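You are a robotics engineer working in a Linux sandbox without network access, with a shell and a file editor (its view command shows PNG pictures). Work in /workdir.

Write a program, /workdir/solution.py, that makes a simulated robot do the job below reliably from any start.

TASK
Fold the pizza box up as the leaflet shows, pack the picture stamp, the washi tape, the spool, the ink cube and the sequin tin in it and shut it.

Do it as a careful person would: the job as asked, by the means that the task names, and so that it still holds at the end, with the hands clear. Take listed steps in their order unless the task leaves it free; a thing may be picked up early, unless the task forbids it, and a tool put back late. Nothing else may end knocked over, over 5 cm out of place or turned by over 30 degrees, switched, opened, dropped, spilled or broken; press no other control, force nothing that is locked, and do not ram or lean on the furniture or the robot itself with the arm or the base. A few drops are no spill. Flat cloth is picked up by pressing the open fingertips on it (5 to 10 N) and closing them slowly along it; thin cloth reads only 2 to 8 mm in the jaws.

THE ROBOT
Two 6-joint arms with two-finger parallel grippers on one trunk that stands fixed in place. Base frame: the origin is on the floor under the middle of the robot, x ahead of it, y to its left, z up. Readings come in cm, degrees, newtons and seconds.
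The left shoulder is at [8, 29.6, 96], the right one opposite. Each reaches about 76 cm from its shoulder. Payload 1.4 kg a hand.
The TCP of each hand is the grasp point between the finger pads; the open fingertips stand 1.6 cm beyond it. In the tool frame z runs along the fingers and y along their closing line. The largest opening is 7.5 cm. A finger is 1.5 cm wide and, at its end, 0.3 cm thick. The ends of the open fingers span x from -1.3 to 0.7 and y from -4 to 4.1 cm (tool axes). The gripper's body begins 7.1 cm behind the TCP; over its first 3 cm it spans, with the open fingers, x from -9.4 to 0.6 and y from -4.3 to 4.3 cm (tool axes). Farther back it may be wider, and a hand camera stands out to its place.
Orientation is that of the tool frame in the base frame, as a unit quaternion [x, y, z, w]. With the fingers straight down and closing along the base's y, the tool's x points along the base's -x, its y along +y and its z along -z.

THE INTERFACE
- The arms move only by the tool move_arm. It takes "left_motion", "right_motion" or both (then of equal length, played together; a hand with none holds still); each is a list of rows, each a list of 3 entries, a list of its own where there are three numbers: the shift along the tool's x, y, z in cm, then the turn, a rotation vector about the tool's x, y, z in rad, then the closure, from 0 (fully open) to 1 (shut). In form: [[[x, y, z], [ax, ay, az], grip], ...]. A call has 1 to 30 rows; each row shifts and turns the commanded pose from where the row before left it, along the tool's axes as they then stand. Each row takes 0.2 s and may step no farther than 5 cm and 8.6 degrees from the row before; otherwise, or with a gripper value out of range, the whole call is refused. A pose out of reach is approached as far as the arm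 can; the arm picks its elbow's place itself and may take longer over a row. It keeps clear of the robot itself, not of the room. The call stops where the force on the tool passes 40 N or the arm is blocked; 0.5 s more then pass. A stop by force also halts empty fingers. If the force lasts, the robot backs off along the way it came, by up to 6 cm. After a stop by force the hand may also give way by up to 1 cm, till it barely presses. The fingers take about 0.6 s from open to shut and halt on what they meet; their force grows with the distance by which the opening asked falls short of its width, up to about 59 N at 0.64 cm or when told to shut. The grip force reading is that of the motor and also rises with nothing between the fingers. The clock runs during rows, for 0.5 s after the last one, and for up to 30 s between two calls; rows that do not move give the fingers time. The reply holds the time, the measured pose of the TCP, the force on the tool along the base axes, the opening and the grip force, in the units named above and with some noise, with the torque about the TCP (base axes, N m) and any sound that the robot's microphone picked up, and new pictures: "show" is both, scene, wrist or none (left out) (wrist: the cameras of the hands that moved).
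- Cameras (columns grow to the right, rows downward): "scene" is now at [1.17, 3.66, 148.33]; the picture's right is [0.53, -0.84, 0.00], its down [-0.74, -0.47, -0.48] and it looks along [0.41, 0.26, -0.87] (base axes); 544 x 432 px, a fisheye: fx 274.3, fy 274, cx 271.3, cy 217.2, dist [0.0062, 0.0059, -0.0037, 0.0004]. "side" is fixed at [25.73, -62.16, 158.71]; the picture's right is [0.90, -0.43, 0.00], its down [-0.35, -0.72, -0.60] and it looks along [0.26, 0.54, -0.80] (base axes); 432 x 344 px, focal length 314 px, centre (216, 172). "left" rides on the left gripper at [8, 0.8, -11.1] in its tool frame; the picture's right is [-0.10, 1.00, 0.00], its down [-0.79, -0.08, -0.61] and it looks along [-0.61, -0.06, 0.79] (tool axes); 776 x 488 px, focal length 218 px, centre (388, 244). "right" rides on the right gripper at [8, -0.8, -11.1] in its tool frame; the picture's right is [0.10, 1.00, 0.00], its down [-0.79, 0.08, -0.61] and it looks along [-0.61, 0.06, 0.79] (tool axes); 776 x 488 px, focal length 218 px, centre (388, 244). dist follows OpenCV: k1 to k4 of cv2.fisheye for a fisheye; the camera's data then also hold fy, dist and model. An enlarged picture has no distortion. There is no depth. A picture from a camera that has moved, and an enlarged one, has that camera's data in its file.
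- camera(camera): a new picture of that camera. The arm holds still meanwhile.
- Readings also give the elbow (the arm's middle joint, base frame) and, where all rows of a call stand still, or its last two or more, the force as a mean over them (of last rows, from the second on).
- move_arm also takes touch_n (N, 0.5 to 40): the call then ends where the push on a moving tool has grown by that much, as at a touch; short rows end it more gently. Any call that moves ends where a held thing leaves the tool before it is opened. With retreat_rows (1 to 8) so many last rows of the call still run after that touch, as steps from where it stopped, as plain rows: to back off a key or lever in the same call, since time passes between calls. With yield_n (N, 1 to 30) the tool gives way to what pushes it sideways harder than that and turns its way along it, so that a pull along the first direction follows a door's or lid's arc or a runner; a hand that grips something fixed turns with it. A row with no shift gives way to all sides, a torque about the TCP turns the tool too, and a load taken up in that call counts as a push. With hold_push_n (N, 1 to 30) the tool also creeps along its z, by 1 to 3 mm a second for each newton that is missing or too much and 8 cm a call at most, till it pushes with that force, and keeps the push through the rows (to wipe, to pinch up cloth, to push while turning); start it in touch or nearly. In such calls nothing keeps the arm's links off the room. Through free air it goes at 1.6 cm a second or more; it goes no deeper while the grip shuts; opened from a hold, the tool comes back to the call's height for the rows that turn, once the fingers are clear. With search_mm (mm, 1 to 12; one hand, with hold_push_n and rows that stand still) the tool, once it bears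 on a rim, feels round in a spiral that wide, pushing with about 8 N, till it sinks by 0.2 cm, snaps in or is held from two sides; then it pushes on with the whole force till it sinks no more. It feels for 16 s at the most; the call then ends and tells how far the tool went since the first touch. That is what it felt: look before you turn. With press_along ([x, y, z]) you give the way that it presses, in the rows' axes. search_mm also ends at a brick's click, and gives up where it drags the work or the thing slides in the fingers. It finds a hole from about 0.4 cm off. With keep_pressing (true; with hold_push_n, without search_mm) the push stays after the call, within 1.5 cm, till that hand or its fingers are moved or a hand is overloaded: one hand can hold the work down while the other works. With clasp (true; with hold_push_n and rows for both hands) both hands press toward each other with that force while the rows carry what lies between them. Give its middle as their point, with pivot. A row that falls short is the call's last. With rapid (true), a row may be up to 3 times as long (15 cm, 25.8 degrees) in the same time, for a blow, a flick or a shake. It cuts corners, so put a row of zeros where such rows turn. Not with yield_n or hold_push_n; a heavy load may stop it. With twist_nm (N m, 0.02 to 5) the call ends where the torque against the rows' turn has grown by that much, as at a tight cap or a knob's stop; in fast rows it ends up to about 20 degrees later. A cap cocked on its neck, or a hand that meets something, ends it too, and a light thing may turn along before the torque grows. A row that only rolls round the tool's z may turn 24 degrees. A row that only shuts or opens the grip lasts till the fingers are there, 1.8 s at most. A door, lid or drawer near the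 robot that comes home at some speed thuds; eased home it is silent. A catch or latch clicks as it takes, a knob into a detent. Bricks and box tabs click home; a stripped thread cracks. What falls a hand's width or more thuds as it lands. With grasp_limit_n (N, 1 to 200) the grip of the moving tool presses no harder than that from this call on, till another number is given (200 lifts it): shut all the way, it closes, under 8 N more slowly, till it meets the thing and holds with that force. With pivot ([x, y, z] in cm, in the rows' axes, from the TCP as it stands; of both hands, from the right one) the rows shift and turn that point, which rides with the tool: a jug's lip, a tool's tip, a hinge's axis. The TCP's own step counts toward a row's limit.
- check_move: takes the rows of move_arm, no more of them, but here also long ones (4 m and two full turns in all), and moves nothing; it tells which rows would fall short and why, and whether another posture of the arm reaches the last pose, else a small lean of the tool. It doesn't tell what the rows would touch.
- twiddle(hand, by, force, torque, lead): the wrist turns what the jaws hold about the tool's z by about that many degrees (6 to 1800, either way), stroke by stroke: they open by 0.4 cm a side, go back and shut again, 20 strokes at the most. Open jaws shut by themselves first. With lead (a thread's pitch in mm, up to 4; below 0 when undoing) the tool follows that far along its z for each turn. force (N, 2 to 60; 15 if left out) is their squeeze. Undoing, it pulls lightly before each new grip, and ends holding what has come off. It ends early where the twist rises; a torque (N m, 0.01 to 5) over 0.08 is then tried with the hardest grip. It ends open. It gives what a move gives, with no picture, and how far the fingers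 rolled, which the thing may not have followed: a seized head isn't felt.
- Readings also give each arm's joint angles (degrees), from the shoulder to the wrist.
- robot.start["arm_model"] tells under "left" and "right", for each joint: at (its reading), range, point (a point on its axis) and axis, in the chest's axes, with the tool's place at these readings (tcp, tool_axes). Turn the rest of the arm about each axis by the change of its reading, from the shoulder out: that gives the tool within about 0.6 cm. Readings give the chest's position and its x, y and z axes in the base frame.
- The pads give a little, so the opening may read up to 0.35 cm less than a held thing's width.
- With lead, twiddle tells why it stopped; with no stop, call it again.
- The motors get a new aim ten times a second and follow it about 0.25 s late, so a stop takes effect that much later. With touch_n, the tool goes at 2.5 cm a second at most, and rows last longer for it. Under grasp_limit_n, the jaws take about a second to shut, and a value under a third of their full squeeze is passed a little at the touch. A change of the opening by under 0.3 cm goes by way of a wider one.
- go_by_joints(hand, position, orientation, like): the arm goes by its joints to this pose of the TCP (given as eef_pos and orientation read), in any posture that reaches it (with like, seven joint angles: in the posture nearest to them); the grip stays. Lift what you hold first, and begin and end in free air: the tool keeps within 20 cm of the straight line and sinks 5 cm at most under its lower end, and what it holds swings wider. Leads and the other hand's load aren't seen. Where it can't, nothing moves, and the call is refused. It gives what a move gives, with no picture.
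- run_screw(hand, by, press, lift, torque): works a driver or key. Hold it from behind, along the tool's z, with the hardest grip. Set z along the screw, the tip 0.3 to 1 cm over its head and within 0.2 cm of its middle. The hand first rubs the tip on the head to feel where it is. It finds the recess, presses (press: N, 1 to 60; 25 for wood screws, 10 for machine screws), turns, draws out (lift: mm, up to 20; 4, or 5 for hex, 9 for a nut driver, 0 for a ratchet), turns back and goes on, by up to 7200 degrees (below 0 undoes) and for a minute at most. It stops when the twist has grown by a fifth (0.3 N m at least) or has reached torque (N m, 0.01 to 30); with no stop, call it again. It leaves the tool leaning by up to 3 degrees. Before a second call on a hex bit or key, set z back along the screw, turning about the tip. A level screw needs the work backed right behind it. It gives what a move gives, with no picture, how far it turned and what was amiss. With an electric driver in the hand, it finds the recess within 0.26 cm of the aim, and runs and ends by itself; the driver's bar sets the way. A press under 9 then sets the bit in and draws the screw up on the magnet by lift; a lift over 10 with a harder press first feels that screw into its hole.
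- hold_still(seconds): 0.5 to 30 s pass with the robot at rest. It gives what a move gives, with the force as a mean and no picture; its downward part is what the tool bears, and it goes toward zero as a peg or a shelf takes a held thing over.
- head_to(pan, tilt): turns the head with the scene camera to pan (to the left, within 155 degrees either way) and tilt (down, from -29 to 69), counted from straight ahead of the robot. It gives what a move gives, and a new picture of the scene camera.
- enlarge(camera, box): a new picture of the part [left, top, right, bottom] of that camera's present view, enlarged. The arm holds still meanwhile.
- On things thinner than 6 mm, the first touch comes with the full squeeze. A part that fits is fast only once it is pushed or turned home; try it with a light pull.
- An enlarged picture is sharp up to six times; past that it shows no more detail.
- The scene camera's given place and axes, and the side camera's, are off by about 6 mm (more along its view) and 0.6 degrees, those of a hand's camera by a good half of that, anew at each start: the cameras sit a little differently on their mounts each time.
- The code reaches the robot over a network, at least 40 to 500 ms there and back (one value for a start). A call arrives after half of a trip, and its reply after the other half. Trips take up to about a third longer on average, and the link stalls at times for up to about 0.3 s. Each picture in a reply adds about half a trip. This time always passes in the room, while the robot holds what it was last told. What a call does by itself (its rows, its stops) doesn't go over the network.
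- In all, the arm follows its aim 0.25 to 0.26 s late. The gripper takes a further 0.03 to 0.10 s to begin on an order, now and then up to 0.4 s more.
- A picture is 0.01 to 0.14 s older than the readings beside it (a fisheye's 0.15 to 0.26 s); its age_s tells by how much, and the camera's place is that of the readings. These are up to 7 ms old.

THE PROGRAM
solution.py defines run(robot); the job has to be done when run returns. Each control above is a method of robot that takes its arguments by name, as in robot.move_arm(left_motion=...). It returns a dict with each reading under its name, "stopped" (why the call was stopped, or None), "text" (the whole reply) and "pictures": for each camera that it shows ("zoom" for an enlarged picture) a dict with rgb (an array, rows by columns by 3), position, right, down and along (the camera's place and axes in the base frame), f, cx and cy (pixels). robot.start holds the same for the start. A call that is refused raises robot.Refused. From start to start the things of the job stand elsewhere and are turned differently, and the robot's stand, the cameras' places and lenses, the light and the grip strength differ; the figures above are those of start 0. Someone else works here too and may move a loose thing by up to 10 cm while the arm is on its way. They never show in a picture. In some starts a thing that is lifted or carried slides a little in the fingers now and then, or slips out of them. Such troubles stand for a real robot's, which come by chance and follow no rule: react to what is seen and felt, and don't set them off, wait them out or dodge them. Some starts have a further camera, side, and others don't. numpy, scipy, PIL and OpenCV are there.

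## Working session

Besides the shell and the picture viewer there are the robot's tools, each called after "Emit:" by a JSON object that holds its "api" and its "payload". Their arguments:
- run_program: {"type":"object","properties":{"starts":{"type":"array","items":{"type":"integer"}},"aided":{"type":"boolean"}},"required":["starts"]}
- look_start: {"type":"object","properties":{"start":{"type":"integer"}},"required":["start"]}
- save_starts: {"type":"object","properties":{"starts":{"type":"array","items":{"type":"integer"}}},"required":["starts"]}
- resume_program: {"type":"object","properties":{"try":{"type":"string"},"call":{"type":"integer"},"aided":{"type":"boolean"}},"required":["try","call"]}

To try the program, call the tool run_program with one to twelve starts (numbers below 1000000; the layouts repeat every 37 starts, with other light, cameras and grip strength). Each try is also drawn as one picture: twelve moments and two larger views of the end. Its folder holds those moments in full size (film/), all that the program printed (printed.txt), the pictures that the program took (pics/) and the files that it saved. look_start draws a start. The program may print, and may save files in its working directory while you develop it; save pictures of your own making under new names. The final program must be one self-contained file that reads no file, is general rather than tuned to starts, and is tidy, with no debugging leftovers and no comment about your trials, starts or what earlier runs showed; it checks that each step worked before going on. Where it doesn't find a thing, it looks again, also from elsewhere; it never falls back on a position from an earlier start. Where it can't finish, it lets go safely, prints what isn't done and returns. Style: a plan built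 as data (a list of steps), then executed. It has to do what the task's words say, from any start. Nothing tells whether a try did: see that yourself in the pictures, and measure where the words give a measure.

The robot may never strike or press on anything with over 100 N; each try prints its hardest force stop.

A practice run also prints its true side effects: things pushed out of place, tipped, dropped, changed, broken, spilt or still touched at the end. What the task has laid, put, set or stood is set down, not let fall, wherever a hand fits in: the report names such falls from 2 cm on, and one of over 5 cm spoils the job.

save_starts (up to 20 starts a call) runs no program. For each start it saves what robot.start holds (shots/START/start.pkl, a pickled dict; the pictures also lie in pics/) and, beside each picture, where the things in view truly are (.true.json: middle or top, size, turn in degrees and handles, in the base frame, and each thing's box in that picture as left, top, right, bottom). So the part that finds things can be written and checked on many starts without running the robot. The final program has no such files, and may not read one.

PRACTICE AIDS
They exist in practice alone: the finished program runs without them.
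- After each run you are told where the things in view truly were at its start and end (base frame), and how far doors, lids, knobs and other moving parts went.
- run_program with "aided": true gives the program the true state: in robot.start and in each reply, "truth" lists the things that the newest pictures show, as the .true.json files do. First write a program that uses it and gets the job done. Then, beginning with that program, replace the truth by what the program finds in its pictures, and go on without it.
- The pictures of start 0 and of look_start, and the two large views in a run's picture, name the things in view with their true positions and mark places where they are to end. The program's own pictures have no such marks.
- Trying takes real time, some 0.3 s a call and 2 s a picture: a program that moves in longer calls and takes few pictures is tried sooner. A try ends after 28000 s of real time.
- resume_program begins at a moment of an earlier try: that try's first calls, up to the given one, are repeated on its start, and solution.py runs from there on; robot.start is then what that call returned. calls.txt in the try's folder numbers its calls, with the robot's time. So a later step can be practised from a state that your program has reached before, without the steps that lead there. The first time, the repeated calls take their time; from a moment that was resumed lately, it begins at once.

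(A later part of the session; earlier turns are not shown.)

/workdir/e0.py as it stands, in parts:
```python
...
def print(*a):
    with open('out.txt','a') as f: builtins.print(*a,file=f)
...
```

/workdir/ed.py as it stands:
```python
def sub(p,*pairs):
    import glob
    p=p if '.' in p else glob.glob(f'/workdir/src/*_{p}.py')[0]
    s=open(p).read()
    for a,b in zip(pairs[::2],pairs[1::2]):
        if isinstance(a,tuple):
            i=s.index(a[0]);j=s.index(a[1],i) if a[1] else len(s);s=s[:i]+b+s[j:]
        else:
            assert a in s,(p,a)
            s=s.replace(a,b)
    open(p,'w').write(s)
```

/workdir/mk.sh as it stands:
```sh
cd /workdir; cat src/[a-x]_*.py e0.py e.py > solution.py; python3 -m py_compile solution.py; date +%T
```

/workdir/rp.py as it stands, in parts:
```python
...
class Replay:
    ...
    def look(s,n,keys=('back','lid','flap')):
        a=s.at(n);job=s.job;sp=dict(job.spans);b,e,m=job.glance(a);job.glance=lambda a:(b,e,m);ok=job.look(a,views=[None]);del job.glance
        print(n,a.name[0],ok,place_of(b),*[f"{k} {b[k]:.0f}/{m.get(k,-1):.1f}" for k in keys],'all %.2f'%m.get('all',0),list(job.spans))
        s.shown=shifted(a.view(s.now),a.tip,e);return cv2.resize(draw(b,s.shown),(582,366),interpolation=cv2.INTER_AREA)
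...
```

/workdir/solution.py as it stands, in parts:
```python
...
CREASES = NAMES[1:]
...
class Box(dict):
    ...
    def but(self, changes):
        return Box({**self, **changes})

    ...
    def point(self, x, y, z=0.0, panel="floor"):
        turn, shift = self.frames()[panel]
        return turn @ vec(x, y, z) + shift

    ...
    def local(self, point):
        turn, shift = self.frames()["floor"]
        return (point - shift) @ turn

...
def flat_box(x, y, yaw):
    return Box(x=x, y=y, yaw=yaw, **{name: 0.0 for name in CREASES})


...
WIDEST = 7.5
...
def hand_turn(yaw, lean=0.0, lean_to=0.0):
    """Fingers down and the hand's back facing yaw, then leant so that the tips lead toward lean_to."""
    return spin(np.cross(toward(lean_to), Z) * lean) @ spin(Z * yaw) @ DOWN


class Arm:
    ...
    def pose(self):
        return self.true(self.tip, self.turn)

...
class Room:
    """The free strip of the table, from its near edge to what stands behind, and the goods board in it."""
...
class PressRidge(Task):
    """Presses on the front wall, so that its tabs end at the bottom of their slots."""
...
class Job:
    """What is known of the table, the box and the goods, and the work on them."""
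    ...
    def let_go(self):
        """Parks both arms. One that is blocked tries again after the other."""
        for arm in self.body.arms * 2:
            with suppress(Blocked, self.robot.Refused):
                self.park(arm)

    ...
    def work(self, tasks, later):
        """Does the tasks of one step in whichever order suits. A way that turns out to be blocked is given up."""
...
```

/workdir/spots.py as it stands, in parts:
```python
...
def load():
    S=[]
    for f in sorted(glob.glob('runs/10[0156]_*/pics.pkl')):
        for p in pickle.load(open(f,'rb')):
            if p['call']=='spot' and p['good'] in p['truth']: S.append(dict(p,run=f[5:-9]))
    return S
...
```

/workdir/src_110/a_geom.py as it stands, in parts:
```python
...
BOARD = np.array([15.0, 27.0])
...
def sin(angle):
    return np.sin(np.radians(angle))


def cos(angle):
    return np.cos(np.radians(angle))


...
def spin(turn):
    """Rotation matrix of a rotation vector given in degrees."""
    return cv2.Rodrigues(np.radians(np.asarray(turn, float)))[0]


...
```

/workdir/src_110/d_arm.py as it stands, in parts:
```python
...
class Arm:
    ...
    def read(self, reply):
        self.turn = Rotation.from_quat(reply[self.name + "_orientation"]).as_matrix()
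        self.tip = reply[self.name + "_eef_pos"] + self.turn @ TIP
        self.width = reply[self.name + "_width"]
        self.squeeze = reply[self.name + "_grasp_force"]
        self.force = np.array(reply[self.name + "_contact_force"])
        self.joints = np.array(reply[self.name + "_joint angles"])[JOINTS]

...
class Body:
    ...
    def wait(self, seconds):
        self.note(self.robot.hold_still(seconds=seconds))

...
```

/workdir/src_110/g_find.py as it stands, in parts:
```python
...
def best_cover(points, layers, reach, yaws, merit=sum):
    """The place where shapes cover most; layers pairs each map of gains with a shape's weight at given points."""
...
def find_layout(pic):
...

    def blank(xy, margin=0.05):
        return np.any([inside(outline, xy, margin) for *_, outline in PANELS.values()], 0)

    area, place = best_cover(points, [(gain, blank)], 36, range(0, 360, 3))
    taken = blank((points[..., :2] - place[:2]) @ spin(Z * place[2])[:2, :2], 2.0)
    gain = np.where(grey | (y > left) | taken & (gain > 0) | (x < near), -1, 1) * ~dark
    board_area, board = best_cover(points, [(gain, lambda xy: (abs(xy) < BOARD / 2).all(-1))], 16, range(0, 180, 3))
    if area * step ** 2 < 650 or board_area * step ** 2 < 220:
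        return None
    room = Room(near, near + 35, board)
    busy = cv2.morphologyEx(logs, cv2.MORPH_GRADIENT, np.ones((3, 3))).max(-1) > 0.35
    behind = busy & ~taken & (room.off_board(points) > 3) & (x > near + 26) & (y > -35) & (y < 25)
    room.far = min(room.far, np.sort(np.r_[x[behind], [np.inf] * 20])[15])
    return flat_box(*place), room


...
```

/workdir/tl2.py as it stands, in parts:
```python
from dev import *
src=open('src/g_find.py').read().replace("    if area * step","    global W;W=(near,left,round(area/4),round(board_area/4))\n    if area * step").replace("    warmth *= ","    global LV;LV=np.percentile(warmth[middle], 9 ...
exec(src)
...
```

View /workdir/pics/m.png

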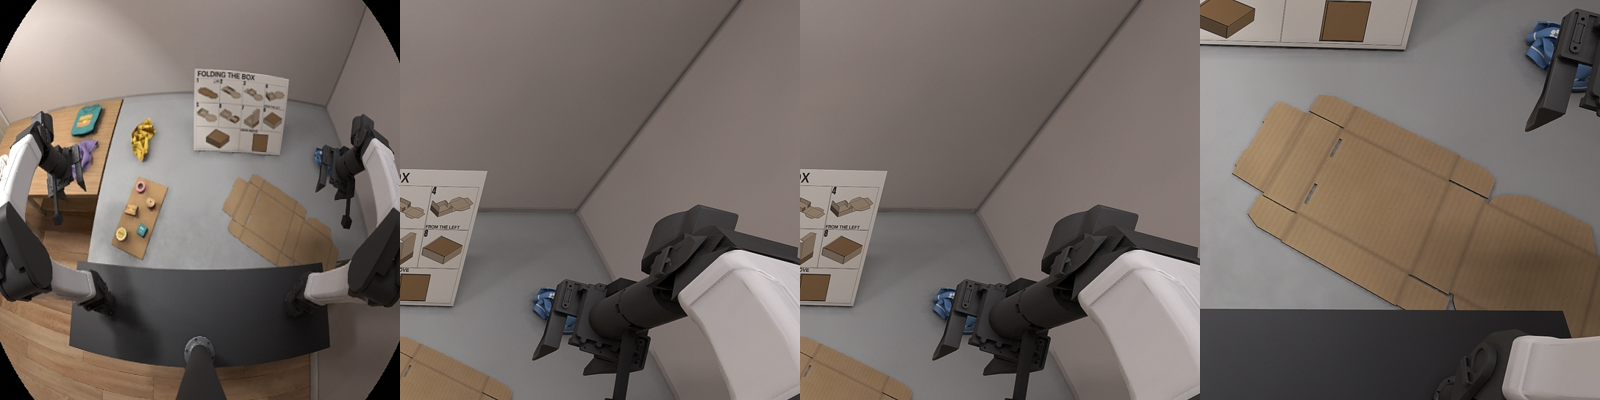

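```bash
cd /workdir; cat > p.py <<'E'
from ed import sub
sub('find','''    gain = np.where(grey | (y > left) | taken & (gain > 0) | (x < near), -1, 1) * ~dark
''','''    off_strip = (y > left) | (x < near) | (x > near + 42)
    gain = np.where(grey | off_strip | taken & (gain > 0), -1, 1) * ~dark
''')
E
python3 p.py; cat > t76.py <<'E'
from dev import *
import os,sys,collections
np.set_printoptions(precision=1,suppress=True,linewidth=200)
def pic(f):
    d=json.load(open(f[:-3]+'json'));d={k:np.array(v) if isinstance(v,list) else v for k,v in d.items()};d['rgb']=np.array(Image.open(f).convert('RGB'));return d
src=open('src/g_find.py').read().replace("    if area * step ** 2 < 650","    g2=np.where(np.linalg.norm(points[...,:2]-board[:2],axis=-1)<14,-1,gain);S[:]=[area/4,board_area/4,best_cover(points, [(g2, lambda xy: (abs(xy) < BOARD / 2).all(-1))], 16, range(0, 180, 15))[0]/4]\n    if area * step ** 2 < 650")
S=[];exec(src);new=find_layout
exec(open('src_110/g_find.py').read());old=find_layout
out=collections.defaultdict(list)
for d in sorted(glob.glob('runs/10[679]_start*')+glob.glob('runs/11*_start*')):
    f=[f for f in sorted(glob.glob(d+'/pics/00*_scene.png')) if '/000_' not in f][0];p=pic(f);s=int(d.split('start')[1])
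    b,r=new(p);b0,r0=old(p)
    far=r.board[0]+abs(7.5*cos(r.board[2]))+abs(13.5*sin(r.board[2]))-r.near
    out[s%37].append(f"{s}:{S[0]:.0f}/{S[1]:.0f}/{S[2]:.0f} f{far:.0f}"+(f" CH{r0.board}->{r.board}" if abs(r.board-r0.board).max()>0 else ''))
for k in sorted(out): print(k,*out[k])
E
timeout 250 python3 t76.py > t76.out & cat > t77.py <<'E'
from dev import *
import os
np.set_printoptions(precision=1,suppress=True,linewidth=200)
T={324:(86.6,-173),325:(88.3,-174),326:(90.5,-178),327:(86.5,-167),328:(87.7,-171),329:(88.1,-173),330:(90,177),331:(90.4,-173),332:(88.1,-165),333:(87.1,-169),334:(90.1,18),335:(88.4,179),343:(88.5,-167),345:(88.6,174),346:(88.8,-173),347:(88.5,-176),348:(88.1,-167),349:(79.7,178),350:(86.5,-171),351:(86.8,-164),352:(88.5,14),356:(88.8,23),360:(87.4,6)}
for s,(top,yaw) in T.items():
    d=glob.glob(f'runs/11*_start{s}')[0]
    f=sorted(glob.glob(d+'/pics/*.json'),key=lambda f:int(os.path.basename(f).split('_')[0]))[-1];j=json.load(open(f));n=f.split('_')[-1][:-5];sg=1 if n=='right' else -1
    C=np.array([[.1*sg,1,0],[-.79,.08*sg,-.61],[-.61,.06*sg,.79]]).T;R=np.c_[j['right'],j['down'],j['along']]@np.linalg.inv(C)
    L=spin(-Z*yaw)@R;c=[l.split()[-1] for l in open(d+'/calls.txt')];k=len(c)-1-c[::-1].index('hold_still');m=c[:k][::-1].index('camera')
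    print(s,n,top,'lean y %.0f x %.0f'%(np.degrees(L[1,2]),np.degrees(L[0,2])),'toolx.y %.0f'%L[1,0],'steps',m-1)
E
python3 t77.py; wait; cat t76.out | cut -c1-220
```

```text
324 right 86.6 lean y -1 x 1 toolx.y 1 steps 2
325 right 88.3 lean y -2 x 4 toolx.y 1 steps 2
326 left 90.5 lean y -3 x 1 toolx.y -1 steps 2
327 right 86.5 lean y -3 x 0 toolx.y 1 steps 3
328 right 87.7 lean y -5 x -5 toolx.y 1 steps 2
329 right 88.1 lean y -2 x -0 toolx.y 1 steps 2
330 right 90 lean y 3 x 3 toolx.y 1 steps 2
331 right 90.4 lean y 2 x 1 toolx.y 1 steps 3
332 right 88.1 lean y -1 x 2 toolx.y 1 steps 2
333 left 87.1 lean y 10 x 2 toolx.y -1 steps 2
334 right 90.1 lean y 1 x -0 toolx.y -1 steps 2
335 left 88.4 lean y 0 x 1 toolx.y -1 steps 2
343 right 88.5 lean y -1 x -2 toolx.y 1 steps 1
345 left 88.6 lean y 2 x -3 toolx.y -1 steps 1
346 left 88.8 lean y 1 x 2 toolx.y -1 steps 2
347 right 88.5 lean y 2 x -0 toolx.y 1 steps 2
348 right 88.1 lean y 1 x 1 toolx.y 1 steps 2
349 left 79.7 lean y 15 x -4 toolx.y -1 steps 1
350 right 86.5 lean y -2 x -1 toolx.y 1 steps 2
351 right 86.8 lean y -1 x -0 toolx.y 1 steps 2
352 right 88.5 lean y -1 x -1 toolx.y -1 steps 2
356 right 88.8 lean y 1 x -1 toolx.y -1 steps 1
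360 right 87.4 lean y 1 x 1 toolx.y -1 steps 1
0 333:1111/382/35 f33
1 38:1140/372/0 f34 334:1155/374/0 f34
2 335:1165/372/0 f33
4 300:1074/373/24 f37
5 301:1022/379/48 f37
6 43:1134/372/127 f34 302:1132/382/0 f34
7 303:1134/381/0 f33
8 304:1185/384/66 f38
9 46:1073/380/87 f28 305:1095/377/5 f28
10 47:1140/382/71 f35 306:1066/376/0 f35 343:1106/379/47 f35
11 307:1050/380/42 f33 344:1027/381/97 f33 CH[ 81.5 -67.    3. ]->[36.5 25.  72. ]
12 308:1100/370/32 f37 345:1119/380/15 f37
13 50:1182/380/52 f37 309:1019/355/81 f35 346:1152/380/57 f36
14 51:1134/371/151 f18 310:1157/372/102 f18 347:1192/375/12 f19
15 311:1124/383/27 f35 348:1136/378/102 f35
16 53:1160/377/1 f38 312:1120/377/0 f38 349:1128/378/1 f38
17 313:1078/380/1 f29 350:1110/386/12 f29
18 314:1166/381/44 f31 351:1087/372/4 f32
19 315:1192/369/210 f41 352:1107/370/3 f41
20 316:1118/381/25 f37
21 317:1092/376/92 f39
22 318:1161/370/35 f28
23 319:1017/364/0 f32 356:1029/362/0 f32
24 320:1114/374/53 f32
25 321:1135/384/24 f36
26 322:1141/374/0 f38
27 64:1156/353/0 f37 323:1128/382/148 f37 360:1149/382/2 f37
28 65:1138/362/71 f29 324:1147/361/78 f29
29 325:1129/370/25 f38
30 326:1117/377/136 f37
31 327:1154/354/151 f33
32 328:1103/376/14 f33
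33 70:1070/366/84 f34 329:1054/380/5 f34
34 71:1194/380/40 f32 330:1193/380/74 f31
35 72:1139/380/19 f39 331:1140/384/0 f39
36 332:1166/378/0 f36
```

Emit:
{"api": "save_starts", "payload": {"starts": [349]}}

```text
shots/349: start.pkl, pics/000_scene.true.json, pics/000_right.true.json, pics/000_left.true.json, pics/000_side.true.json
```

```bash
cd /workdir; cat > p.py <<'E'
from ed import sub
sub('lid','''        yaw, lean = key
        return box.point(0, -8.4, z + 0.4 * sin(lean)), hand_turn(box["yaw"] + yaw, lean, box["yaw"] + yaw), WIDEST
''','''        """The pose that has the fingertips' lowest edge over the ridge."""
        yaw, lean = key
        tip = box.point(0, -8.4 + 3.3 * sin(lean) * (yaw > 0), z + 0.4 * sin(lean))
        return tip, hand_turn(box["yaw"] + yaw, lean, box["yaw"] + yaw), WIDEST
''')
E
python3 p.py; cat > t78.py <<'E'
from rp import *
R=Replay('111_start349');job=R.job
def plain(o):
    if isinstance(o,dict): return {k:plain(v) for k,v in o.items()}
    return np.array(o).tolist()
s=''.join(open(f).read() for f in sorted(glob.glob('src/[a-w]_*.py')))
s+=f'''
def run(robot):
    np.set_printoptions(precision=2,suppress=True,linewidth=170)
    robot.start.setdefault('arm_model',{plain(R.start['arm_model'])})
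    job=Job(robot)
    for a,(m,o) in zip(job.body.arms,{[(plain(a.mount),plain(a.offsets)) for a in job.body.arms]}): a.mount,a.offsets=np.array(m),np.array(o);a.unsure=4.
    job.room=Room({job.room.near},{job.room.far},np.array({plain(job.room.board)}));job.room.goods_height=1.3
    job.box=flat_box(46.9,-7.4,178).but({{**{{k:90. for k in CREASES}},'back':88,'lid':93}});job.doubt=(.2,.2,.2,.7,.7,.35)
    job.look(job.body.left)
    mv=job.body.note
    def note(r):
        mv(r);a=job.body.left
        print(job.box.local(a.pose()[0]),(spin(-Z*job.box['yaw'])@a.pose()[1])[:,2],a.force,r['stopped'],[(t['name'][10:],t['now']) for t in r.get('truth',[]) if t['name'].endswith('wall top')])
    job.body.note=note
    t=PressRidge();w=t.ways;t.ways=lambda b:[x for x in w(b) if x.key==(90,12)]
    job.work([t],[]);job.let_go()
'''
open('solution.py','w').write(s)
E
python3 t78.py >/dev/null; tail -20 solution.py | cut -c1-150
```

```text
        print(f"stopped, as {trouble}; not done:", ", ".join(title for title, _ in plan[finished:]))
    job.let_go()
    if len(job.parked) < 2:
        print("not done: an arm could not be drawn back")

def run(robot):
    np.set_printoptions(precision=2,suppress=True,linewidth=170)
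    robot.start.setdefault('arm_model',{'left': {'at': [19.1, 17.81, 0.0, 90.08, 71.63, 89.65, 19.01], 'range': [[-148.0, 173.0], [-88.0, 118.0], [0.0
    job=Job(robot)
    for a,(m,o) in zip(job.body.arms,[([-0.11165354447175256, 0.0778236496062365, -0.20248722241239533], [-1.5283958021969857, 0.5846868413685823, -0.
    job.room=Room(35.0,70.0,np.array([62.5, 15.0, 165.0]));job.room.goods_height=1.3
    job.box=flat_box(46.9,-7.4,178).but({**{k:90. for k in CREASES},'back':88,'lid':93});job.doubt=(.2,.2,.2,.7,.7,.35)
    job.look(job.body.left)
    mv=job.body.note
    def note(r):
        mv(r);a=job.body.left
        print(job.box.local(a.pose()[0]),(spin(-Z*job.box['yaw'])@a.pose()[1])[:,2],a.force,r['stopped'],[(t['name'][10:],t['now']) for t in r.get('tr
    job.body.note=note
    t=PressRidge();w=t.ways;t.ways=lambda b:[x for x in w(b) if x.key==(90,12)]
    job.work([t],[]);job.let_go()
```

Emit:
{"api": "resume_program", "payload": {"try": "111_start349", "call": 1044, "aided": true}}

```text
start 349: the program ran to its end; ended at 2193 s after 11 calls; force stops 2, the hardest at 40 N; side effects: none; picture: runs/114_start349/film.png
truly, at the start (base frame, cm): pizza box middle [46.9, -21.1, 74.1], turned 171.0 degrees; picture stamp middle [63.7, 13.4, 75.9], turned 170.0 degrees; pizza box inside top [46.9, -21.3, 74.3], turned 171.0 degrees; washi tape middle [61.4, 4.5, 75.7], turned 164.0 degrees; spool middle [55.6, 11.0, 76.3], turned 164.0 degrees; ink cube middle [58.0, 20.3, 75.8], turned 155.0 degrees; sequin tin middle [66.3, 22.3, 75.9], turned 164.0 degrees; pizza box right front ear middle [38.2, -8.3, 74.1], turned to -0.0 degrees (shut 90.0, open 0.0); pizza box right side middle [36.3, -19.4, 74.1], turned to -0.0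 degrees (shut 90.0, open 0.0); pizza box front wall middle [48.7, -10.1, 74.1], turned to -0.0 degrees (shut 90.0, open 0.0); pizza box wall top middle [49.2, -7.2, 74.1], turned to -0.0 degrees (shut 90.0, open 0.0); pizza box inner wall middle [49.7, -4.4, 74.1], turned to -0.0 degrees (shut 90.0, open 0.0); pizza box right back ear middle [34.5, -30.4, 74.1], turned to 0.0 degrees (shut 90.0, open 0.0); pizza box back wall middle [45.0, -32.2, 74.1], turned to -0.0 degrees (shut 90.0, open 0.0); goods board middle [60.5, 14.4, 74.4], turned 164.0 degrees; pizza box left front ear middle [59.3, -11.8, 74.1], turned to -0.0 degrees (shut 90.0, open 0.0)
truly, at the end (base frame, cm): pizza box middle [46.9, -7.4, 74.1], turned 178.0 degrees; picture stamp middle [43.8, -10.3, 75.4], turned 89.0 degrees; pizza box inside top [46.9, -7.6, 74.3], turned 178.0 degrees; washi tape middle [49.7, -11.7, 75.2], turned 43.0 degrees; spool middle [49.5, -7.3, 75.8], turned -78.0 degrees; sequin tin middle [44.1, -3.8, 75.4], turned 73.0 degrees; pizza box right back ear middle [41.3, -15.6, 76.7], turned to 89.5 degrees (shut 90.0, open 0.0); pizza box back wall middle [46.6, -16.2, 76.7], turned to 87.7 degrees (shut 90.0, open 0.0); pizza box left back ear middle [52.0, -16.0, 76.7], turned to 89.5 degrees (shut 90.0, open 0.0); pizza box right lid wing middle [39.2, -7.6, 76.9], turned to 90.2 degrees (shut 90.0, open 0.0); pizza box right side middle [38.8, -7.2, 76.7], turned to 89.6 degrees (shut 90.0, open 0.0); pizza box lid middle [46.9, -8.1, 78.9], turned to 94.5 degrees (shut 90.0, open 0.0); goods board middle [60.5, 14.3, 74.4], turned 164.0 degrees
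truly, parts that move: pizza box right front ear turns from 90 (shut) to 0 (open) degrees: -0 at the start, -32.5 to 156.7 on the way, 89.6 at the end; pizza box right side turns from 90 (shut) to 0 (open) degrees: -0 at the start, -6.3 to 149.5 on the way, 89.6 at the end; pizza box front wall turns from 90 (shut) to 0 (open) degrees: -0 at the start, -3.1 to 90.5 on the way, 89.5 at the end; pizza box wall top turns from 90 (shut) to 0 (open) degrees: -0 at the start, -1.5 to 97.2 on the way, 84.1 at the end; pizza box inner wall turns from 90 (shut) to 0 (open) degrees: -0 at the start, -0.4 to 109.8 on the way, 96.4 at the end; pizza box right back ear turns from 90 (shut) to 0 (open) degrees: 0 at the start, -33 to 161.5 on the way, 89.5 at the end; pizza box back wall turns from 90 (shut) to 0 (open) degrees: -0 at the start, -0.6 to 90.5 on the way, 87.7 at the end; pizza box left front ear turns from 90 (shut) to 0 (open) degrees: -0 at the start, -40 to 150.3 on the way, 89.6 at the end
[  0.12 -15.34  12.46] [-0.38  0.53 -0.76] [ 1.3 -0.7 -1.3] None [('wall top', 79.7)]
[ 0.05 -7.81 12.04] [-0.    0.21 -0.98] [-4.5  1.9 -1.5] None [('wall top', 79.7)]
[ 0.09 -7.69  6.13] [ 0.    0.21 -0.98] [ 3.8 -4.7 -0.3] None [('wall top', 79.7)]
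[ 0.25 -7.91  5.16] [ 0.01  0.19 -0.98] [-4.8  1.1 18.5] None [('wall top', 84.0)]
[ 0.22 -7.93  5.17] [ 0.01  0.19 -0.98] [-4.7 -0.4 17.9] None [('wall top', 84.1)]
[-0.13 -7.61  7.27] [ 0.    0.21 -0.98] [-5.8  4.6  0.1] None [('wall top', 84.1)]
[-0.05 -7.61 12.27] [ 0.    0.21 -0.98] [-5.2  3.4 -1.9] None [('wall top', 84.1)]
[ 14.9  -48.48  23.06] [-0.32 -0.12 -0.94] [2.2 0.  1.3] None []
```

```bash
cd /workdir; sh mk.sh; timeout 200 python3 sim.py smoke 2>&1 | tail -3 | cut -c1-200 & timeout 200 python3 sim.py 16 2>&1 | tail -2 | cut -c1-200; wait; cat src/[a-w]_*.py > solution.py; diff solution.py sol_110.py
```

```text
11:29:02
 spot 41 sequin tin [37.8 36.2 74.8] [0.7 0.5]
 spot 43 picture stamp [36.9 26.9 74.8] [0.7 0.4]
 L0 c44/0 t0 r m0.9 x 44 y -10 yaw 153
done: press the tabs home
16 cpu 45 clock 1503 bad 0 
1570,1571c1570
<     off_strip = (y > left) | (x < near) | (x > near + 42)
<     gain = np.where(grey | off_strip | taken & (gain > 0), -1, 1) * ~dark
---
>     gain = np.where(grey | (y > left) | taken & (gain > 0) | (x < near), -1, 1) * ~dark
2103d2101
<         """The pose that has the fingertips' lowest edge over the ridge."""
2105,2106c2103
<         tip = box.point(0, -8.4 + 3.3 * sin(lean) * (yaw > 0), z + 0.4 * sin(lean))
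<         return tip, hand_turn(box["yaw"] + yaw, lean, box["yaw"] + yaw), WIDEST
---
>         return box.point(0, -8.4, z + 0.4 * sin(lean)), hand_turn(box["yaw"] + yaw, lean, box["yaw"] + yaw), WIDEST
```

```bash
cd /workdir; cp solution.py sol_115.py; python3 - <<'E'
import glob,os,collections
o=collections.defaultdict(list)
for d in glob.glob('runs/10[79]_start*')+glob.glob('runs/11[01]_start*'):
    s=int(d.split('start')[1]);t=[os.path.getmtime(f) for f in glob.glob(d+'/*')+glob.glob(d+'/pics/*')]
    o[s%37].append(f"{len(open(d+'/calls.txt').readlines())}c/{(max(t)-min(t))/60:.0f}m")
print('; '.join(f"{k}: {' '.join(v)}" for k,v in sorted(o.items())))
E
```

```text
0: 843c/29967004m; 1: 714c/29967004m; 2: 890c/29967005m; 4: 703c/29966910m; 5: 770c/29966912m; 6: 911c/29966917m; 7: 879c/29966917m; 8: 807c/29966915m; 9: 822c/29966915m; 10: 908c/29966916m 748c/29967044m; 11: 500c/29966923m 68c/29967053m; 12: 804c/29966914m 714c/29967044m; 13: 967c/29966915m 993c/29967049m; 14: 924c/29966924m 850c/29967046m; 15: 970c/29966917m 748c/29967044m; 16: 854c/29966970m 1054c/29967057m; 17: 1130c/29966962m 1005c/29967048m; 18: 820c/29966960m 908c/29967049m; 19: 764c/29966959m 824c/29967046m; 20: 799c/29966957m; 21: 784c/29966958m; 22: 892c/29966960m; 23: 695c/29966953m 750c/29967042m; 24: 750c/29966958m; 25: 970c/29966961m; 26: 818c/29966960m; 27: 779c/29966955m 777c/29967044m; 28: 745c/29967000m; 29: 770c/29967001m; 30: 804c/29967004m; 31: 852c/29967004m; 32: 1013c/29967009m; 33: 757c/29967002m; 34: 764c/29967000m; 35: 735c/29967003m; 36: 953c/29967008m
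```

Emit:
{"api": "run_program", "payload": {"starts": [373,374,375,378,379,381,390,391,394,396]}}

```text
start 373: the program ran to its end; ended at 1723 s after 701 calls; force stops 0; side effects: none; picture: runs/115_start373/film.png
truly, at the start (base frame, cm): pizza box middle [33.2, -0.7, 74.1], turned 160.0 degrees; picture stamp middle [38.9, 31.9, 75.9], turned 47.0 degrees; pizza box inside top [33.1, -0.8, 74.3], turned 160.0 degrees; washi tape middle [32.7, 38.7, 75.7], turned 41.0 degrees; spool middle [41.3, 40.1, 76.3], turned 41.0 degrees; ink cube middle [47.8, 33.0, 75.8], turned 32.0 degrees; sequin tin middle [45.0, 25.0, 75.9], turned 41.0 degrees; pizza box right side middle [23.1, 3.0, 74.1], turned to -0.0 degrees (shut 90.0, open 0.0); pizza box right front ear middle [26.9, 13.6, 74.1], turned to -0.0 degrees (shut 90.0, open 0.0); pizza box right back ear middle [19.3, -7.5, 74.1], turned to 0.0 degrees (shut 90.0, open 0.0); pizza box front wall middle [37.0, 9.9, 74.1], turned to -0.0 degrees (shut 90.0, open 0.0); pizza box back wall middle [29.4, -11.2, 74.1], turned to -0.0 degrees (shut 90.0, open 0.0); pizza box wall top middle [37.9, 12.6, 74.1], turned to -0.0 degrees (shut 90.0, open 0.0); pizza box left side middle [43.2, -4.3, 74.1], turned to -0.0 degrees (shut 90.0, open 0.0); pizza box inner wall middle [38.9, 15.3, 74.1], turned to -0.0 degrees (shut 90.0, open 0.0); pizza box left front ear middle [47.0, 6.3, 74.1], turned to -0.0 degrees (shut 90.0, open 0.0)
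truly, at the end (base frame, cm): pizza box middle [41.8, 3.6, 74.1], turned 169.0 degrees; picture stamp middle [38.2, 0.6, 75.4], turned -101.0 degrees; pizza box inside top [41.8, 3.5, 74.3], turned 169.0 degrees; washi tape middle [43.7, -2.1, 75.2], turned -76.0 degrees; spool middle [44.5, 3.4, 75.8], turned -76.0 degrees; ink cube middle [45.8, 7.7, 75.3], turned -103.0 degrees; sequin tin middle [39.4, 7.1, 75.4], turned -60.0 degrees; goods board middle [41.5, 34.2, 74.4], turned 41.0 degrees; pizza box right front ear middle [38.3, 12.8, 76.7], turned to 89.6 degrees (shut 90.0, open 0.0); pizza box wall top middle [43.4, 11.8, 79.3], turned to 89.5 degrees (shut 90.0, open 0.0); pizza box front wall middle [43.4, 12.2, 76.7], turned to 89.5 degrees (shut 90.0, open 0.0); blue napkin middle [59.4, -55.8, 76.4], its own corners [[64.9, -50.1, 77.9], [58.5, -51.1, 75.3], [54.2, -66.0, 77.3], [67.2, -58.5, 75.4]], 25% lying open; pizza box inner wall middle [43.3, 11.5, 76.7], turned to 91.0 degrees (shut 90.0, open 0.0); pizza box lid flap middle [43.2, 11.1, 76.8], turned to 84.7 degrees (shut 90.0, open 0.0); pizza box left front ear middle [48.5, 10.9, 76.7], turned to 89.6 degrees (shut 90.0, open 0.0); pizza box right side middle [33.8, 5.2, 76.7], turned to 90.4 degrees (shut 90.0, open 0.0)
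truly, parts that move: pizza box right side turns from 90 (shut) to 0 (open) degrees: -0 at the start, -0 to 155.9 on the way, 90.4 at the end; pizza box right front ear turns from 90 (shut) to 0 (open) degrees: -0 at the start, -56.3 to 155.7 on the way, 89.6 at the end; pizza box right back ear turns from 90 (shut) to 0 (open) degrees: 0 at the start, -56.7 to 162.4 on the way, 89.5 at the end; pizza box front wall turns from 90 (shut) to 0 (open) degrees: -0 at the start, -0.8 to 90.5 on the way, 89.5 at the end; pizza box back wall turns from 90 (shut) to 0 (open) degrees: -0 at the start, -1 to 90.6 on the way, 87.6 at the end; pizza box wall top turns from 90 (shut) to 0 (open) degrees: -0 at the start, -0 to 97.5 on the way, 89.5 at the end; pizza box left side turns from 90 (shut) to 0 (open) degrees: -0 at the start, -0 to 153 on the way, 91 at the end; pizza box inner wall turns from 90 (shut) to 0 (open) degrees: -0 at the start, -0.5 to 109.2 on the way, 91 at the end
done: stand the sides up
done: crease the sides
done: turn the ears in
done: raise the front wall
done: roll the inner wall into its slots
done: stand the wings up
done: stand the flap up
done: pack the goods
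done: set right any that have shifted
done: raise the back wall
done: shut the lid
done: press the tabs home

start 374: the program ran to its end; ended at 1933 s after 884 calls; force stops 1, the hardest at 40 N; side effects: none; picture: runs/115_start374/film.png
truly, at the start (base frame, cm): pizza box middle [44.1, -14.8, 74.1], turned -179.0 degrees; picture stamp middle [51.5, 21.6, 75.9], turned -100.0 degrees; pizza box inside top [44.1, -14.9, 74.3], turned -179.0 degrees; washi tape middle [60.4, 19.3, 75.7], turned -106.0 degrees; spool middle [54.0, 13.4, 76.3], turned -106.0 degrees; ink cube middle [44.7, 15.8, 75.8], turned -115.0 degrees; sequin tin middle [42.6, 24.0, 75.9], turned -106.0 degrees; pizza box right front ear middle [33.3, -3.6, 74.1], turned to -0.0 degrees (shut 90.0, open 0.0); pizza box right side middle [33.4, -14.8, 74.1], turned to -0.0 degrees (shut 90.0, open 0.0); goods board middle [50.6, 18.3, 74.4], turned -106.0 degrees; pizza box front wall middle [44.0, -3.5, 74.1], turned to -0.0 degrees (shut 90.0, open 0.0); pizza box wall top middle [44.0, -0.6, 74.1], turned to -0.0 degrees (shut 90.0, open 0.0); pizza box right back ear middle [33.5, -26.0, 74.1], turned to 0.0 degrees (shut 90.0, open 0.0); pizza box inner wall middle [43.9, 2.2, 74.1], turned to -0.0 degrees (shut 90.0, open 0.0); pizza box back wall middle [44.2, -26.0, 74.1], turned to -0.0 degrees (shut 90.0, open 0.0); pizza box left front ear middle [54.7, -3.4, 74.1], turned to -0.0 degrees (shut 90.0, open 0.0)
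truly, at the end (base frame, cm): pizza box middle [40.7, -8.9, 74.1], turned -169.0 degrees; picture stamp middle [38.3, -13.3, 75.4], turned 102.0 degrees; pizza box inside top [40.7, -9.1, 74.3], turned -169.0 degrees; washi tape middle [44.6, -13.6, 75.2], turned -169.0 degrees; spool middle [43.4, -8.8, 75.8], turned -12.0 degrees; ink cube middle [42.7, -3.9, 75.3], turned 12.0 degrees; sequin tin middle [37.0, -6.7, 75.4], turned -138.0 degrees; pizza box right back ear middle [37.1, -18.1, 76.7], turned to 89.8 degrees (shut 90.0, open 0.0); pizza box back wall middle [42.4, -17.5, 76.7], turned to 87.6 degrees (shut 90.0, open 0.0); pizza box left back ear middle [47.5, -16.1, 76.7], turned to 89.5 degrees (shut 90.0, open 0.0); pizza box right lid wing middle [33.2, -10.8, 77.1], turned to 89.0 degrees (shut 90.0, open 0.0); goods board middle [50.6, 18.3, 74.4], turned -106.0 degrees; pizza box right side middle [32.7, -10.5, 76.7], turned to 89.5 degrees (shut 90.0, open 0.0); pizza box lid middle [40.8, -9.6, 79.1], turned to 93.6 degrees (shut 90.0, open 0.0); pizza box left lid wing middle [48.1, -7.9, 77.1], turned to 97.8 degrees (shut 90.0, open 0.0); pizza box left side middle [48.7, -7.3, 76.7], turned to 89.5 degrees (shut 90.0, open 0.0)
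truly, parts that move: pizza box right front ear turns from 90 (shut) to 0 (open) degrees: -0 at the start, -26.7 to 156 on the way, 89.6 at the end; pizza box right side turns from 90 (shut) to 0 (open) degrees: -0 at the start, -0 to 147.5 on the way, 89.5 at the end; pizza box front wall turns from 90 (shut) to 0 (open) degrees: -0 at the start, -4.2 to 90.5 on the way, 89.5 at the end; pizza box wall top turns from 90 (shut) to 0 (open) degrees: -0 at the start, -0.2 to 92.7 on the way, 86 at the end; pizza box right back ear turns from 90 (shut) to 0 (open) degrees: 0 at the start, -27.1 to 162.1 on the way, 89.8 at the end; pizza box inner wall turns from 90 (shut) to 0 (open) degrees: -0 at the start, -0.2 to 109.7 on the way, 94.5 at the end; pizza box back wall turns from 90 (shut) to 0 (open) degrees: -0 at the start, -0.9 to 90.6 on the way, 87.6 at the end; pizza box left front ear turns from 90 (shut) to 0 (open) degrees: -0 at the start, -19.1 to 156.4 on the way, 89.6 at the end
done: stand the sides up
done: crease the sides
done: turn the ears in
done: raise the front wall
done: roll the inner wall into its slots
done: stand the wings up
done: stand the flap up
done: pack the goods
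done: set right any that have shifted
done: raise the back wall
done: shut the lid
done: press the tabs home

start 375: the program ran to its end; ended at 1778 s after 712 calls; force stops 0; side effects: none; picture: runs/115_start375/film.png
truly, at the start (base frame, cm): pizza box middle [55.3, -31.3, 74.1], turned 144.0 degrees; picture stamp middle [58.1, 21.4, 75.9], turned 61.0 degrees; pizza box inside top [55.2, -31.5, 74.3], turned 144.0 degrees; washi tape middle [50.4, 26.4, 75.7], turned 55.0 degrees; spool middle [58.4, 29.9, 76.3], turned 55.0 degrees; ink cube middle [66.4, 24.6, 75.8], turned 46.0 degrees; sequin tin middle [65.7, 16.1, 75.9], turned 55.0 degrees; pizza box right side middle [46.6, -25.1, 74.1], turned to 0.0 degrees (shut 90.0, open 0.0); pizza box right front ear middle [53.1, -15.9, 74.1], turned to -0.0 degrees (shut 90.0, open 0.0); pizza box right back ear middle [40.0, -34.1, 74.1], turned to 0.0 degrees (shut 90.0, open 0.0)
truly, at the end (base frame, cm): pizza box middle [50.8, 4.6, 74.1], turned 168.0 degrees; picture stamp middle [47.0, 1.7, 75.4], turned -102.0 degrees; pizza box inside top [50.8, 4.5, 74.3], turned 168.0 degrees; washi tape middle [52.7, -0.7, 75.2], turned -15.0 degrees; spool middle [53.5, 4.5, 75.8], turned 15.0 degrees; ink cube middle [54.7, 8.1, 75.3], turned -11.0 degrees; sequin tin middle [48.5, 8.6, 75.4], turned -30.0 degrees; pizza box right front ear middle [47.4, 13.8, 76.7], turned to 89.6 degrees (shut 90.0, open 0.0); pizza box wall top middle [52.5, 12.8, 79.3], turned to 89.4 degrees (shut 90.0, open 0.0); goods board middle [60.1, 24.2, 74.4], turned 56.0 degrees; pizza box front wall middle [52.6, 13.1, 76.7], turned to 89.5 degrees (shut 90.0, open 0.0); pizza box inner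 wall middle [52.4, 12.5, 76.7], turned to 91.1 degrees (shut 90.0, open 0.0); pizza box lid flap middle [52.4, 12.0, 76.7], turned to 84.5 degrees (shut 90.0, open 0.0); pizza box right side middle [42.8, 6.3, 76.7], turned to 89.5 degrees (shut 90.0, open 0.0); pizza box right lid wing middle [43.2, 5.7, 77.0], turned to 90.1 degrees (shut 90.0, open 0.0); pizza box left front ear middle [57.6, 11.7, 76.7], turned to 89.6 degrees (shut 90.0, open 0.0)
truly, parts that move: pizza box right side turns from 90 (shut) to 0 (open) degrees: 0 at the start, 0 to 148.5 on the way, 89.5 at the end; pizza box right front ear turns from 90 (shut) to 0 (open) degrees: -0 at the start, -28.4 to 155.9 on the way, 89.6 at the end; pizza box right back ear turns from 90 (shut) to 0 (open) degrees: 0 at the start, -28.9 to 161.9 on the way, 90.5 at the end; pizza box right lid wing turns from 90 (shut) to 0 (open) degrees: 0 at the start, 0 to 164 on the way, 90.1 at the end; pizza box lid turns from 90 (shut) to 0 (open) degrees: -0 at the start, -1.6 to 93.9 on the way, 93.9 at the end; pizza box lid flap turns from 90 (shut) to 0 (open) degrees: 0 at the start, 0 to 107.3 on the way, 84.5 at the end; pizza box back wall turns from 90 (shut) to 0 (open) degrees: -0 at the start, -0.8 to 90.5 on the way, 88.3 at the end; pizza box left lid wing turns from 90 (shut) to 0 (open) degrees: 0 at the start, 0 to 164.2 on the way, 97.1 at the end
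done: stand the sides up
done: crease the sides
done: turn the ears in
done: raise the front wall
done: roll the inner wall into its slots
done: stand the wings up
done: stand the flap up
done: pack the goods
done: set right any that have shifted
done: raise the back wall
done: shut the lid
done: press the tabs home

start 378: the program ran to its end; ended at 1663 s after 784 calls; force stops 2, the hardest at 40 N; side effects: none; picture: runs/115_start378/film.png
truly, at the start (base frame, cm): pizza box middle [39.3, -10.4, 74.1], turned 179.0 degrees; picture stamp middle [46.9, 28.5, 75.9], turned -79.0 degrees; pizza box inside top [39.3, -10.6, 74.3], turned 179.0 degrees; washi tape middle [56.1, 29.5, 75.7], turned -85.0 degrees; spool middle [52.2, 21.7, 76.3], turned -85.0 degrees; ink cube middle [42.6, 20.6, 75.8], turned -94.0 degrees; sequin tin middle [37.8, 27.6, 75.9], turned -85.0 degrees; pizza box right front ear middle [28.9, 1.1, 74.1], turned to -0.0 degrees (shut 90.0, open 0.0); pizza box right side middle [28.6, -10.2, 74.1], turned to -0.0 degrees (shut 90.0, open 0.0); pizza box front wall middle [39.6, 0.8, 74.1], turned to -0.0 degrees (shut 90.0, open 0.0); pizza box wall top middle [39.6, 3.7, 74.1], turned to -0.0 degrees (shut 90.0, open 0.0); pizza box inner wall middle [39.7, 6.6, 74.1], turned to -0.0 degrees (shut 90.0, open 0.0); goods board middle [47.2, 25.1, 74.4], turned -85.0 degrees; pizza box right back ear middle [28.4, -21.4, 74.1], turned to 0.0 degrees (shut 90.0, open 0.0); pizza box left front ear middle [50.3, 0.6, 74.1], turned to -0.0 degrees (shut 90.0, open 0.0); pizza box back wall middle [39.1, -21.6, 74.1], turned to -0.0 degrees (shut 90.0, open 0.0)
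truly, at the end (base frame, cm): pizza box middle [37.8, -9.6, 74.1], turned -174.0 degrees; picture stamp middle [35.0, -13.5, 75.4], turned -83.0 degrees; pizza box inside top [37.8, -9.7, 74.3], turned -174.0 degrees; washi tape middle [41.3, -14.9, 75.2], turned -169.0 degrees; spool middle [40.4, -9.6, 75.8], turned -154.0 degrees; ink cube middle [40.3, -5.2, 75.3], turned -174.0 degrees; sequin tin middle [34.7, -7.5, 75.4], turned -139.0 degrees; pizza box right back ear middle [33.4, -18.5, 76.7], turned to 89.6 degrees (shut 90.0, open 0.0); pizza box back wall middle [38.8, -18.3, 76.7], turned to 87.6 degrees (shut 90.0, open 0.0); goods board middle [47.2, 25.1, 74.4], turned -85.0 degrees; pizza box left back ear middle [44.0, -17.3, 76.7], turned to 89.5 degrees (shut 90.0, open 0.0); pizza box lid middle [37.9, -10.3, 79.0], turned to 94.0 degrees (shut 90.0, open 0.0); pizza box right lid wing middle [30.2, -10.9, 77.0], turned to 89.5 degrees (shut 90.0, open 0.0); pizza box right side middle [29.7, -10.5, 76.7], turned to 89.5 degrees (shut 90.0, open 0.0); pizza box left lid wing middle [45.4, -9.1, 77.0], turned to 93.4 degrees (shut 90.0, open 0.0); pizza box left side middle [45.9, -8.7, 76.7], turned to 89.5 degrees (shut 90.0, open 0.0)
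truly, parts that move: pizza box right front ear turns from 90 (shut) to 0 (open) degrees: -0 at the start, -33.6 to 156.2 on the way, 89.6 at the end; pizza box right side turns from 90 (shut) to 0 (open) degrees: -0 at the start, -0 to 149.8 on the way, 89.5 at the end; pizza box front wall turns from 90 (shut) to 0 (open) degrees: -0 at the start, -4.2 to 90.5 on the way, 89.5 at the end; pizza box wall top turns from 90 (shut) to 0 (open) degrees: -0 at the start, -0.2 to 97.1 on the way, 88.4 at the end; pizza box inner wall turns from 90 (shut) to 0 (open) degrees: -0 at the start, -0.4 to 110.4 on the way, 92.1 at the end; pizza box right back ear turns from 90 (shut) to 0 (open) degrees: 0 at the start, -34.1 to 161.9 on the way, 89.6 at the end; pizza box left front ear turns from 90 (shut) to 0 (open) degrees: -0 at the start, -24.7 to 156.8 on the way, 89.6 at the end; pizza box back wall turns from 90 (shut) to 0 (open) degrees: -0 at the start, -0.6 to 90.5 on the way, 87.6 at the end
done: stand the sides up
done: crease the sides
done: turn the ears in
done: raise the front wall
done: roll the inner wall into its slots
done: stand the wings up
done: stand the flap up
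done: pack the goods
done: set right any that have shifted
done: raise the back wall
done: shut the lid
done: press the tabs home

start 379: the program ran to its end; ended at 1778 s after 819 calls; force stops 2, the hardest at 40 N; side effects: none; picture: runs/115_start379/film.png
truly, at the start (base frame, cm): pizza box middle [45.2, -19.1, 74.1], turned 172.0 degrees; picture stamp middle [51.9, 18.2, 75.9], turned 163.0 degrees; pizza box inside top [45.2, -19.2, 74.3], turned 172.0 degrees; washi tape middle [48.5, 9.7, 75.7], turned 157.0 degrees; spool middle [43.5, 16.8, 76.3], turned 157.0 degrees; ink cube middle [47.1, 25.7, 75.8], turned 148.0 degrees; sequin tin middle [55.6, 26.7, 75.9], turned 157.0 degrees; pizza box right front ear middle [36.2, -6.4, 74.1], turned to -0.0 degrees (shut 90.0, open 0.0); pizza box right side middle [34.6, -17.5, 74.1], turned to -0.0 degrees (shut 90.0, open 0.0); pizza box front wall middle [46.8, -7.9, 74.1], turned to -0.0 degrees (shut 90.0, open 0.0); pizza box wall top middle [47.2, -5.1, 74.1], turned to -0.0 degrees (shut 90.0, open 0.0); pizza box inner wall middle [47.6, -2.3, 74.1], turned to -0.0 degrees (shut 90.0, open 0.0); pizza box right back ear middle [33.0, -28.6, 74.1], turned to 0.0 degrees (shut 90.0, open 0.0); pizza box back wall middle [43.6, -30.2, 74.1], turned to -0.0 degrees (shut 90.0, open 0.0); pizza box left front ear middle [57.4, -9.5, 74.1], turned to -0.0 degrees (shut 90.0, open 0.0); pizza box left side middle [55.8, -20.6, 74.1], turned to -0.0 degrees (shut 90.0, open 0.0)
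truly, at the end (base frame, cm): pizza box middle [44.3, -10.8, 74.1], turned -173.0 degrees; picture stamp middle [41.5, -14.7, 75.4], turned 97.0 degrees; pizza box inside top [44.3, -11.0, 74.3], turned -173.0 degrees; washi tape middle [47.8, -15.9, 75.2], turned -154.0 degrees; spool middle [47.0, -11.1, 75.8], turned -152.0 degrees; ink cube middle [46.7, -6.8, 75.3], turned 98.0 degrees; sequin tin middle [40.9, -8.7, 75.4], turned 72.0 degrees; pizza box right back ear middle [40.0, -19.7, 76.7], turned to 89.5 degrees (shut 90.0, open 0.0); pizza box back wall middle [45.3, -19.5, 76.7], turned to 87.6 degrees (shut 90.0, open 0.0); pizza box left back ear middle [50.5, -18.5, 76.7], turned to 89.4 degrees (shut 90.0, open 0.0); pizza box right lid wing middle [36.7, -12.1, 77.0], turned to 89.5 degrees (shut 90.0, open 0.0); pizza box right side middle [36.2, -11.8, 76.7], turned to 89.8 degrees (shut 90.0, open 0.0); pizza box lid middle [44.4, -11.5, 79.0], turned to 94.2 degrees (shut 90.0, open 0.0); goods board middle [48.8, 19.6, 74.4], turned 157.0 degrees; pizza box left lid wing middle [52.0, -10.3, 77.0], turned to 90.8 degrees (shut 90.0, open 0.0); pizza box left side middle [52.4, -9.8, 76.7], turned to 89.6 degrees (shut 90.0, open 0.0)
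truly, parts that move: pizza box right front ear turns from 90 (shut) to 0 (open) degrees: -0 at the start, -46.3 to 156.4 on the way, 89.6 at the end; pizza box right side turns from 90 (shut) to 0 (open) degrees: -0 at the start, -0 to 153.2 on the way, 89.8 at the end; pizza box front wall turns from 90 (shut) to 0 (open) degrees: -0 at the start, -3 to 90.5 on the way, 89.5 at the end; pizza box wall top turns from 90 (shut) to 0 (open) degrees: -0 at the start, -0.2 to 96.7 on the way, 89.1 at the end; pizza box inner wall turns from 90 (shut) to 0 (open) degrees: -0 at the start, -0.3 to 108.5 on the way, 91.4 at the end; pizza box right back ear turns from 90 (shut) to 0 (open) degrees: 0 at the start, -46.7 to 161.8 on the way, 89.5 at the end; pizza box back wall turns from 90 (shut) to 0 (open) degrees: -0 at the start, -2.3 to 90.5 on the way, 87.6 at the end; pizza box left front ear turns from 90 (shut) to 0 (open) degrees: -0 at the start, -33 to 148.8 on the way, 89.6 at the end
done: stand the sides up
done: crease the sides
done: turn the ears in
done: raise the front wall
done: roll the inner wall into its slots
done: stand the wings up
done: stand the flap up
done: pack the goods
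done: set right any that have shifted
done: raise the back wall
done: shut the lid
done: press the tabs home

start 381: the program ran to its end; ended at 1885 s after 843 calls; force stops 2, the hardest at 40 N; side effects: none; picture: runs/115_start381/film.png
truly, at the start (base frame, cm): pizza box middle [35.1, -29.3, 74.1], turned 148.0 degrees; picture stamp middle [37.3, 28.2, 75.9], turned -102.0 degrees; pizza box inside top [35.0, -29.5, 74.3], turned 148.0 degrees; washi tape middle [46.1, 25.6, 75.7], turned -108.0 degrees; spool middle [39.5, 19.9, 76.3], turned -108.0 degrees; ink cube middle [30.3, 22.7, 75.8], turned -117.0 degrees; sequin tin middle [28.6, 31.0, 75.9], turned -108.0 degrees; pizza box right front ear middle [31.9, -14.1, 74.1], turned to -0.0 degrees (shut 90.0, open 0.0); goods board middle [36.3, 25.0, 74.4], turned -108.0 degrees; pizza box inner wall middle [44.0, -14.9, 74.1], turned to 0.0 degrees (shut 90.0, open 0.0); pizza box wall top middle [42.5, -17.3, 74.1], turned to -0.0 degrees (shut 90.0, open 0.0); pizza box right side middle [26.0, -23.7, 74.1], turned to -0.0 degrees (shut 90.0, open 0.0); pizza box front wall middle [41.0, -19.8, 74.1], turned to -0.0 degrees (shut 90.0, open 0.0); pizza box right back ear middle [20.1, -33.2, 74.1], turned to 0.0 degrees (shut 90.0, open 0.0); pizza box left front ear middle [50.1, -25.4, 74.1], turned to -0.0 degrees (shut 90.0, open 0.0); pizza box back wall middle [29.2, -38.9, 74.1], turned to -0.0 degrees (shut 90.0, open 0.0)
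truly, at the end (base frame, cm): pizza box middle [34.9, -13.3, 74.1], turned -180.0 degrees; picture stamp middle [31.8, -17.2, 75.4], turned 90.0 degrees; pizza box inside top [34.9, -13.5, 74.3], turned -180.0 degrees; washi tape middle [38.0, -18.6, 75.2], turned 164.0 degrees; spool middle [37.6, -13.8, 75.8], turned -78.0 degrees; ink cube middle [38.1, -9.0, 75.3], turned 0.0 degrees; sequin tin middle [32.1, -10.4, 75.4], turned 57.0 degrees; goods board middle [36.3, 25.5, 74.4], turned -109.0 degrees; pizza box back wall middle [35.0, -22.1, 76.7], turned to 87.6 degrees (shut 90.0, open 0.0); pizza box right back ear middle [29.6, -21.7, 76.7], turned to 89.4 degrees (shut 90.0, open 0.0); pizza box left back ear middle [40.3, -21.6, 76.7], turned to 89.5 degrees (shut 90.0, open 0.0); pizza box lid middle [34.9, -14.0, 79.1], turned to 93.7 degrees (shut 90.0, open 0.0); pizza box right lid wing middle [27.5, -13.7, 77.1], turned to 96.8 degrees (shut 90.0, open 0.0); pizza box right side middle [26.8, -13.3, 76.7], turned to 89.5 degrees (shut 90.0, open 0.0); pizza box left lid wing middle [42.6, -13.7, 77.1], turned to 89.9 degrees (shut 90.0, open 0.0); pizza box left side middle [43.1, -13.3, 76.7], turned to 89.8 degrees (shut 90.0, open 0.0)
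truly, parts that move: pizza box right front ear turns from 90 (shut) to 0 (open) degrees: -0 at the start, -45.2 to 156.3 on the way, 89.6 at the end; pizza box inner wall turns from 90 (shut) to 0 (open) degrees: 0 at the start, 0 to 108.3 on the way, 93 at the end; pizza box wall top turns from 90 (shut) to 0 (open) degrees: -0 at the start, -0.5 to 97 on the way, 87.5 at the end; pizza box right side turns from 90 (shut) to 0 (open) degrees: -0 at the start, -0 to 152.8 on the way, 89.5 at the end; pizza box front wall turns from 90 (shut) to 0 (open) degrees: -0 at the start, -1.5 to 90.5 on the way, 89.5 at the end; pizza box right back ear turns from 90 (shut) to 0 (open) degrees: 0 at the start, -45.6 to 162.5 on the way, 89.4 at the end; pizza box left front ear turns from 90 (shut) to 0 (open) degrees: -0 at the start, -38.7 to 156.9 on the way, 89.6 at the end; pizza box back wall turns from 90 (shut) to 0 (open) degrees: -0 at the start, -2.5 to 90.5 on the way, 87.6 at the end
done: stand the sides up
done: crease the sides
done: turn the ears in
done: raise the front wall
done: roll the inner wall into its slots
done: stand the wings up
done: stand the flap up
done: pack the goods
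done: set right any that have shifted
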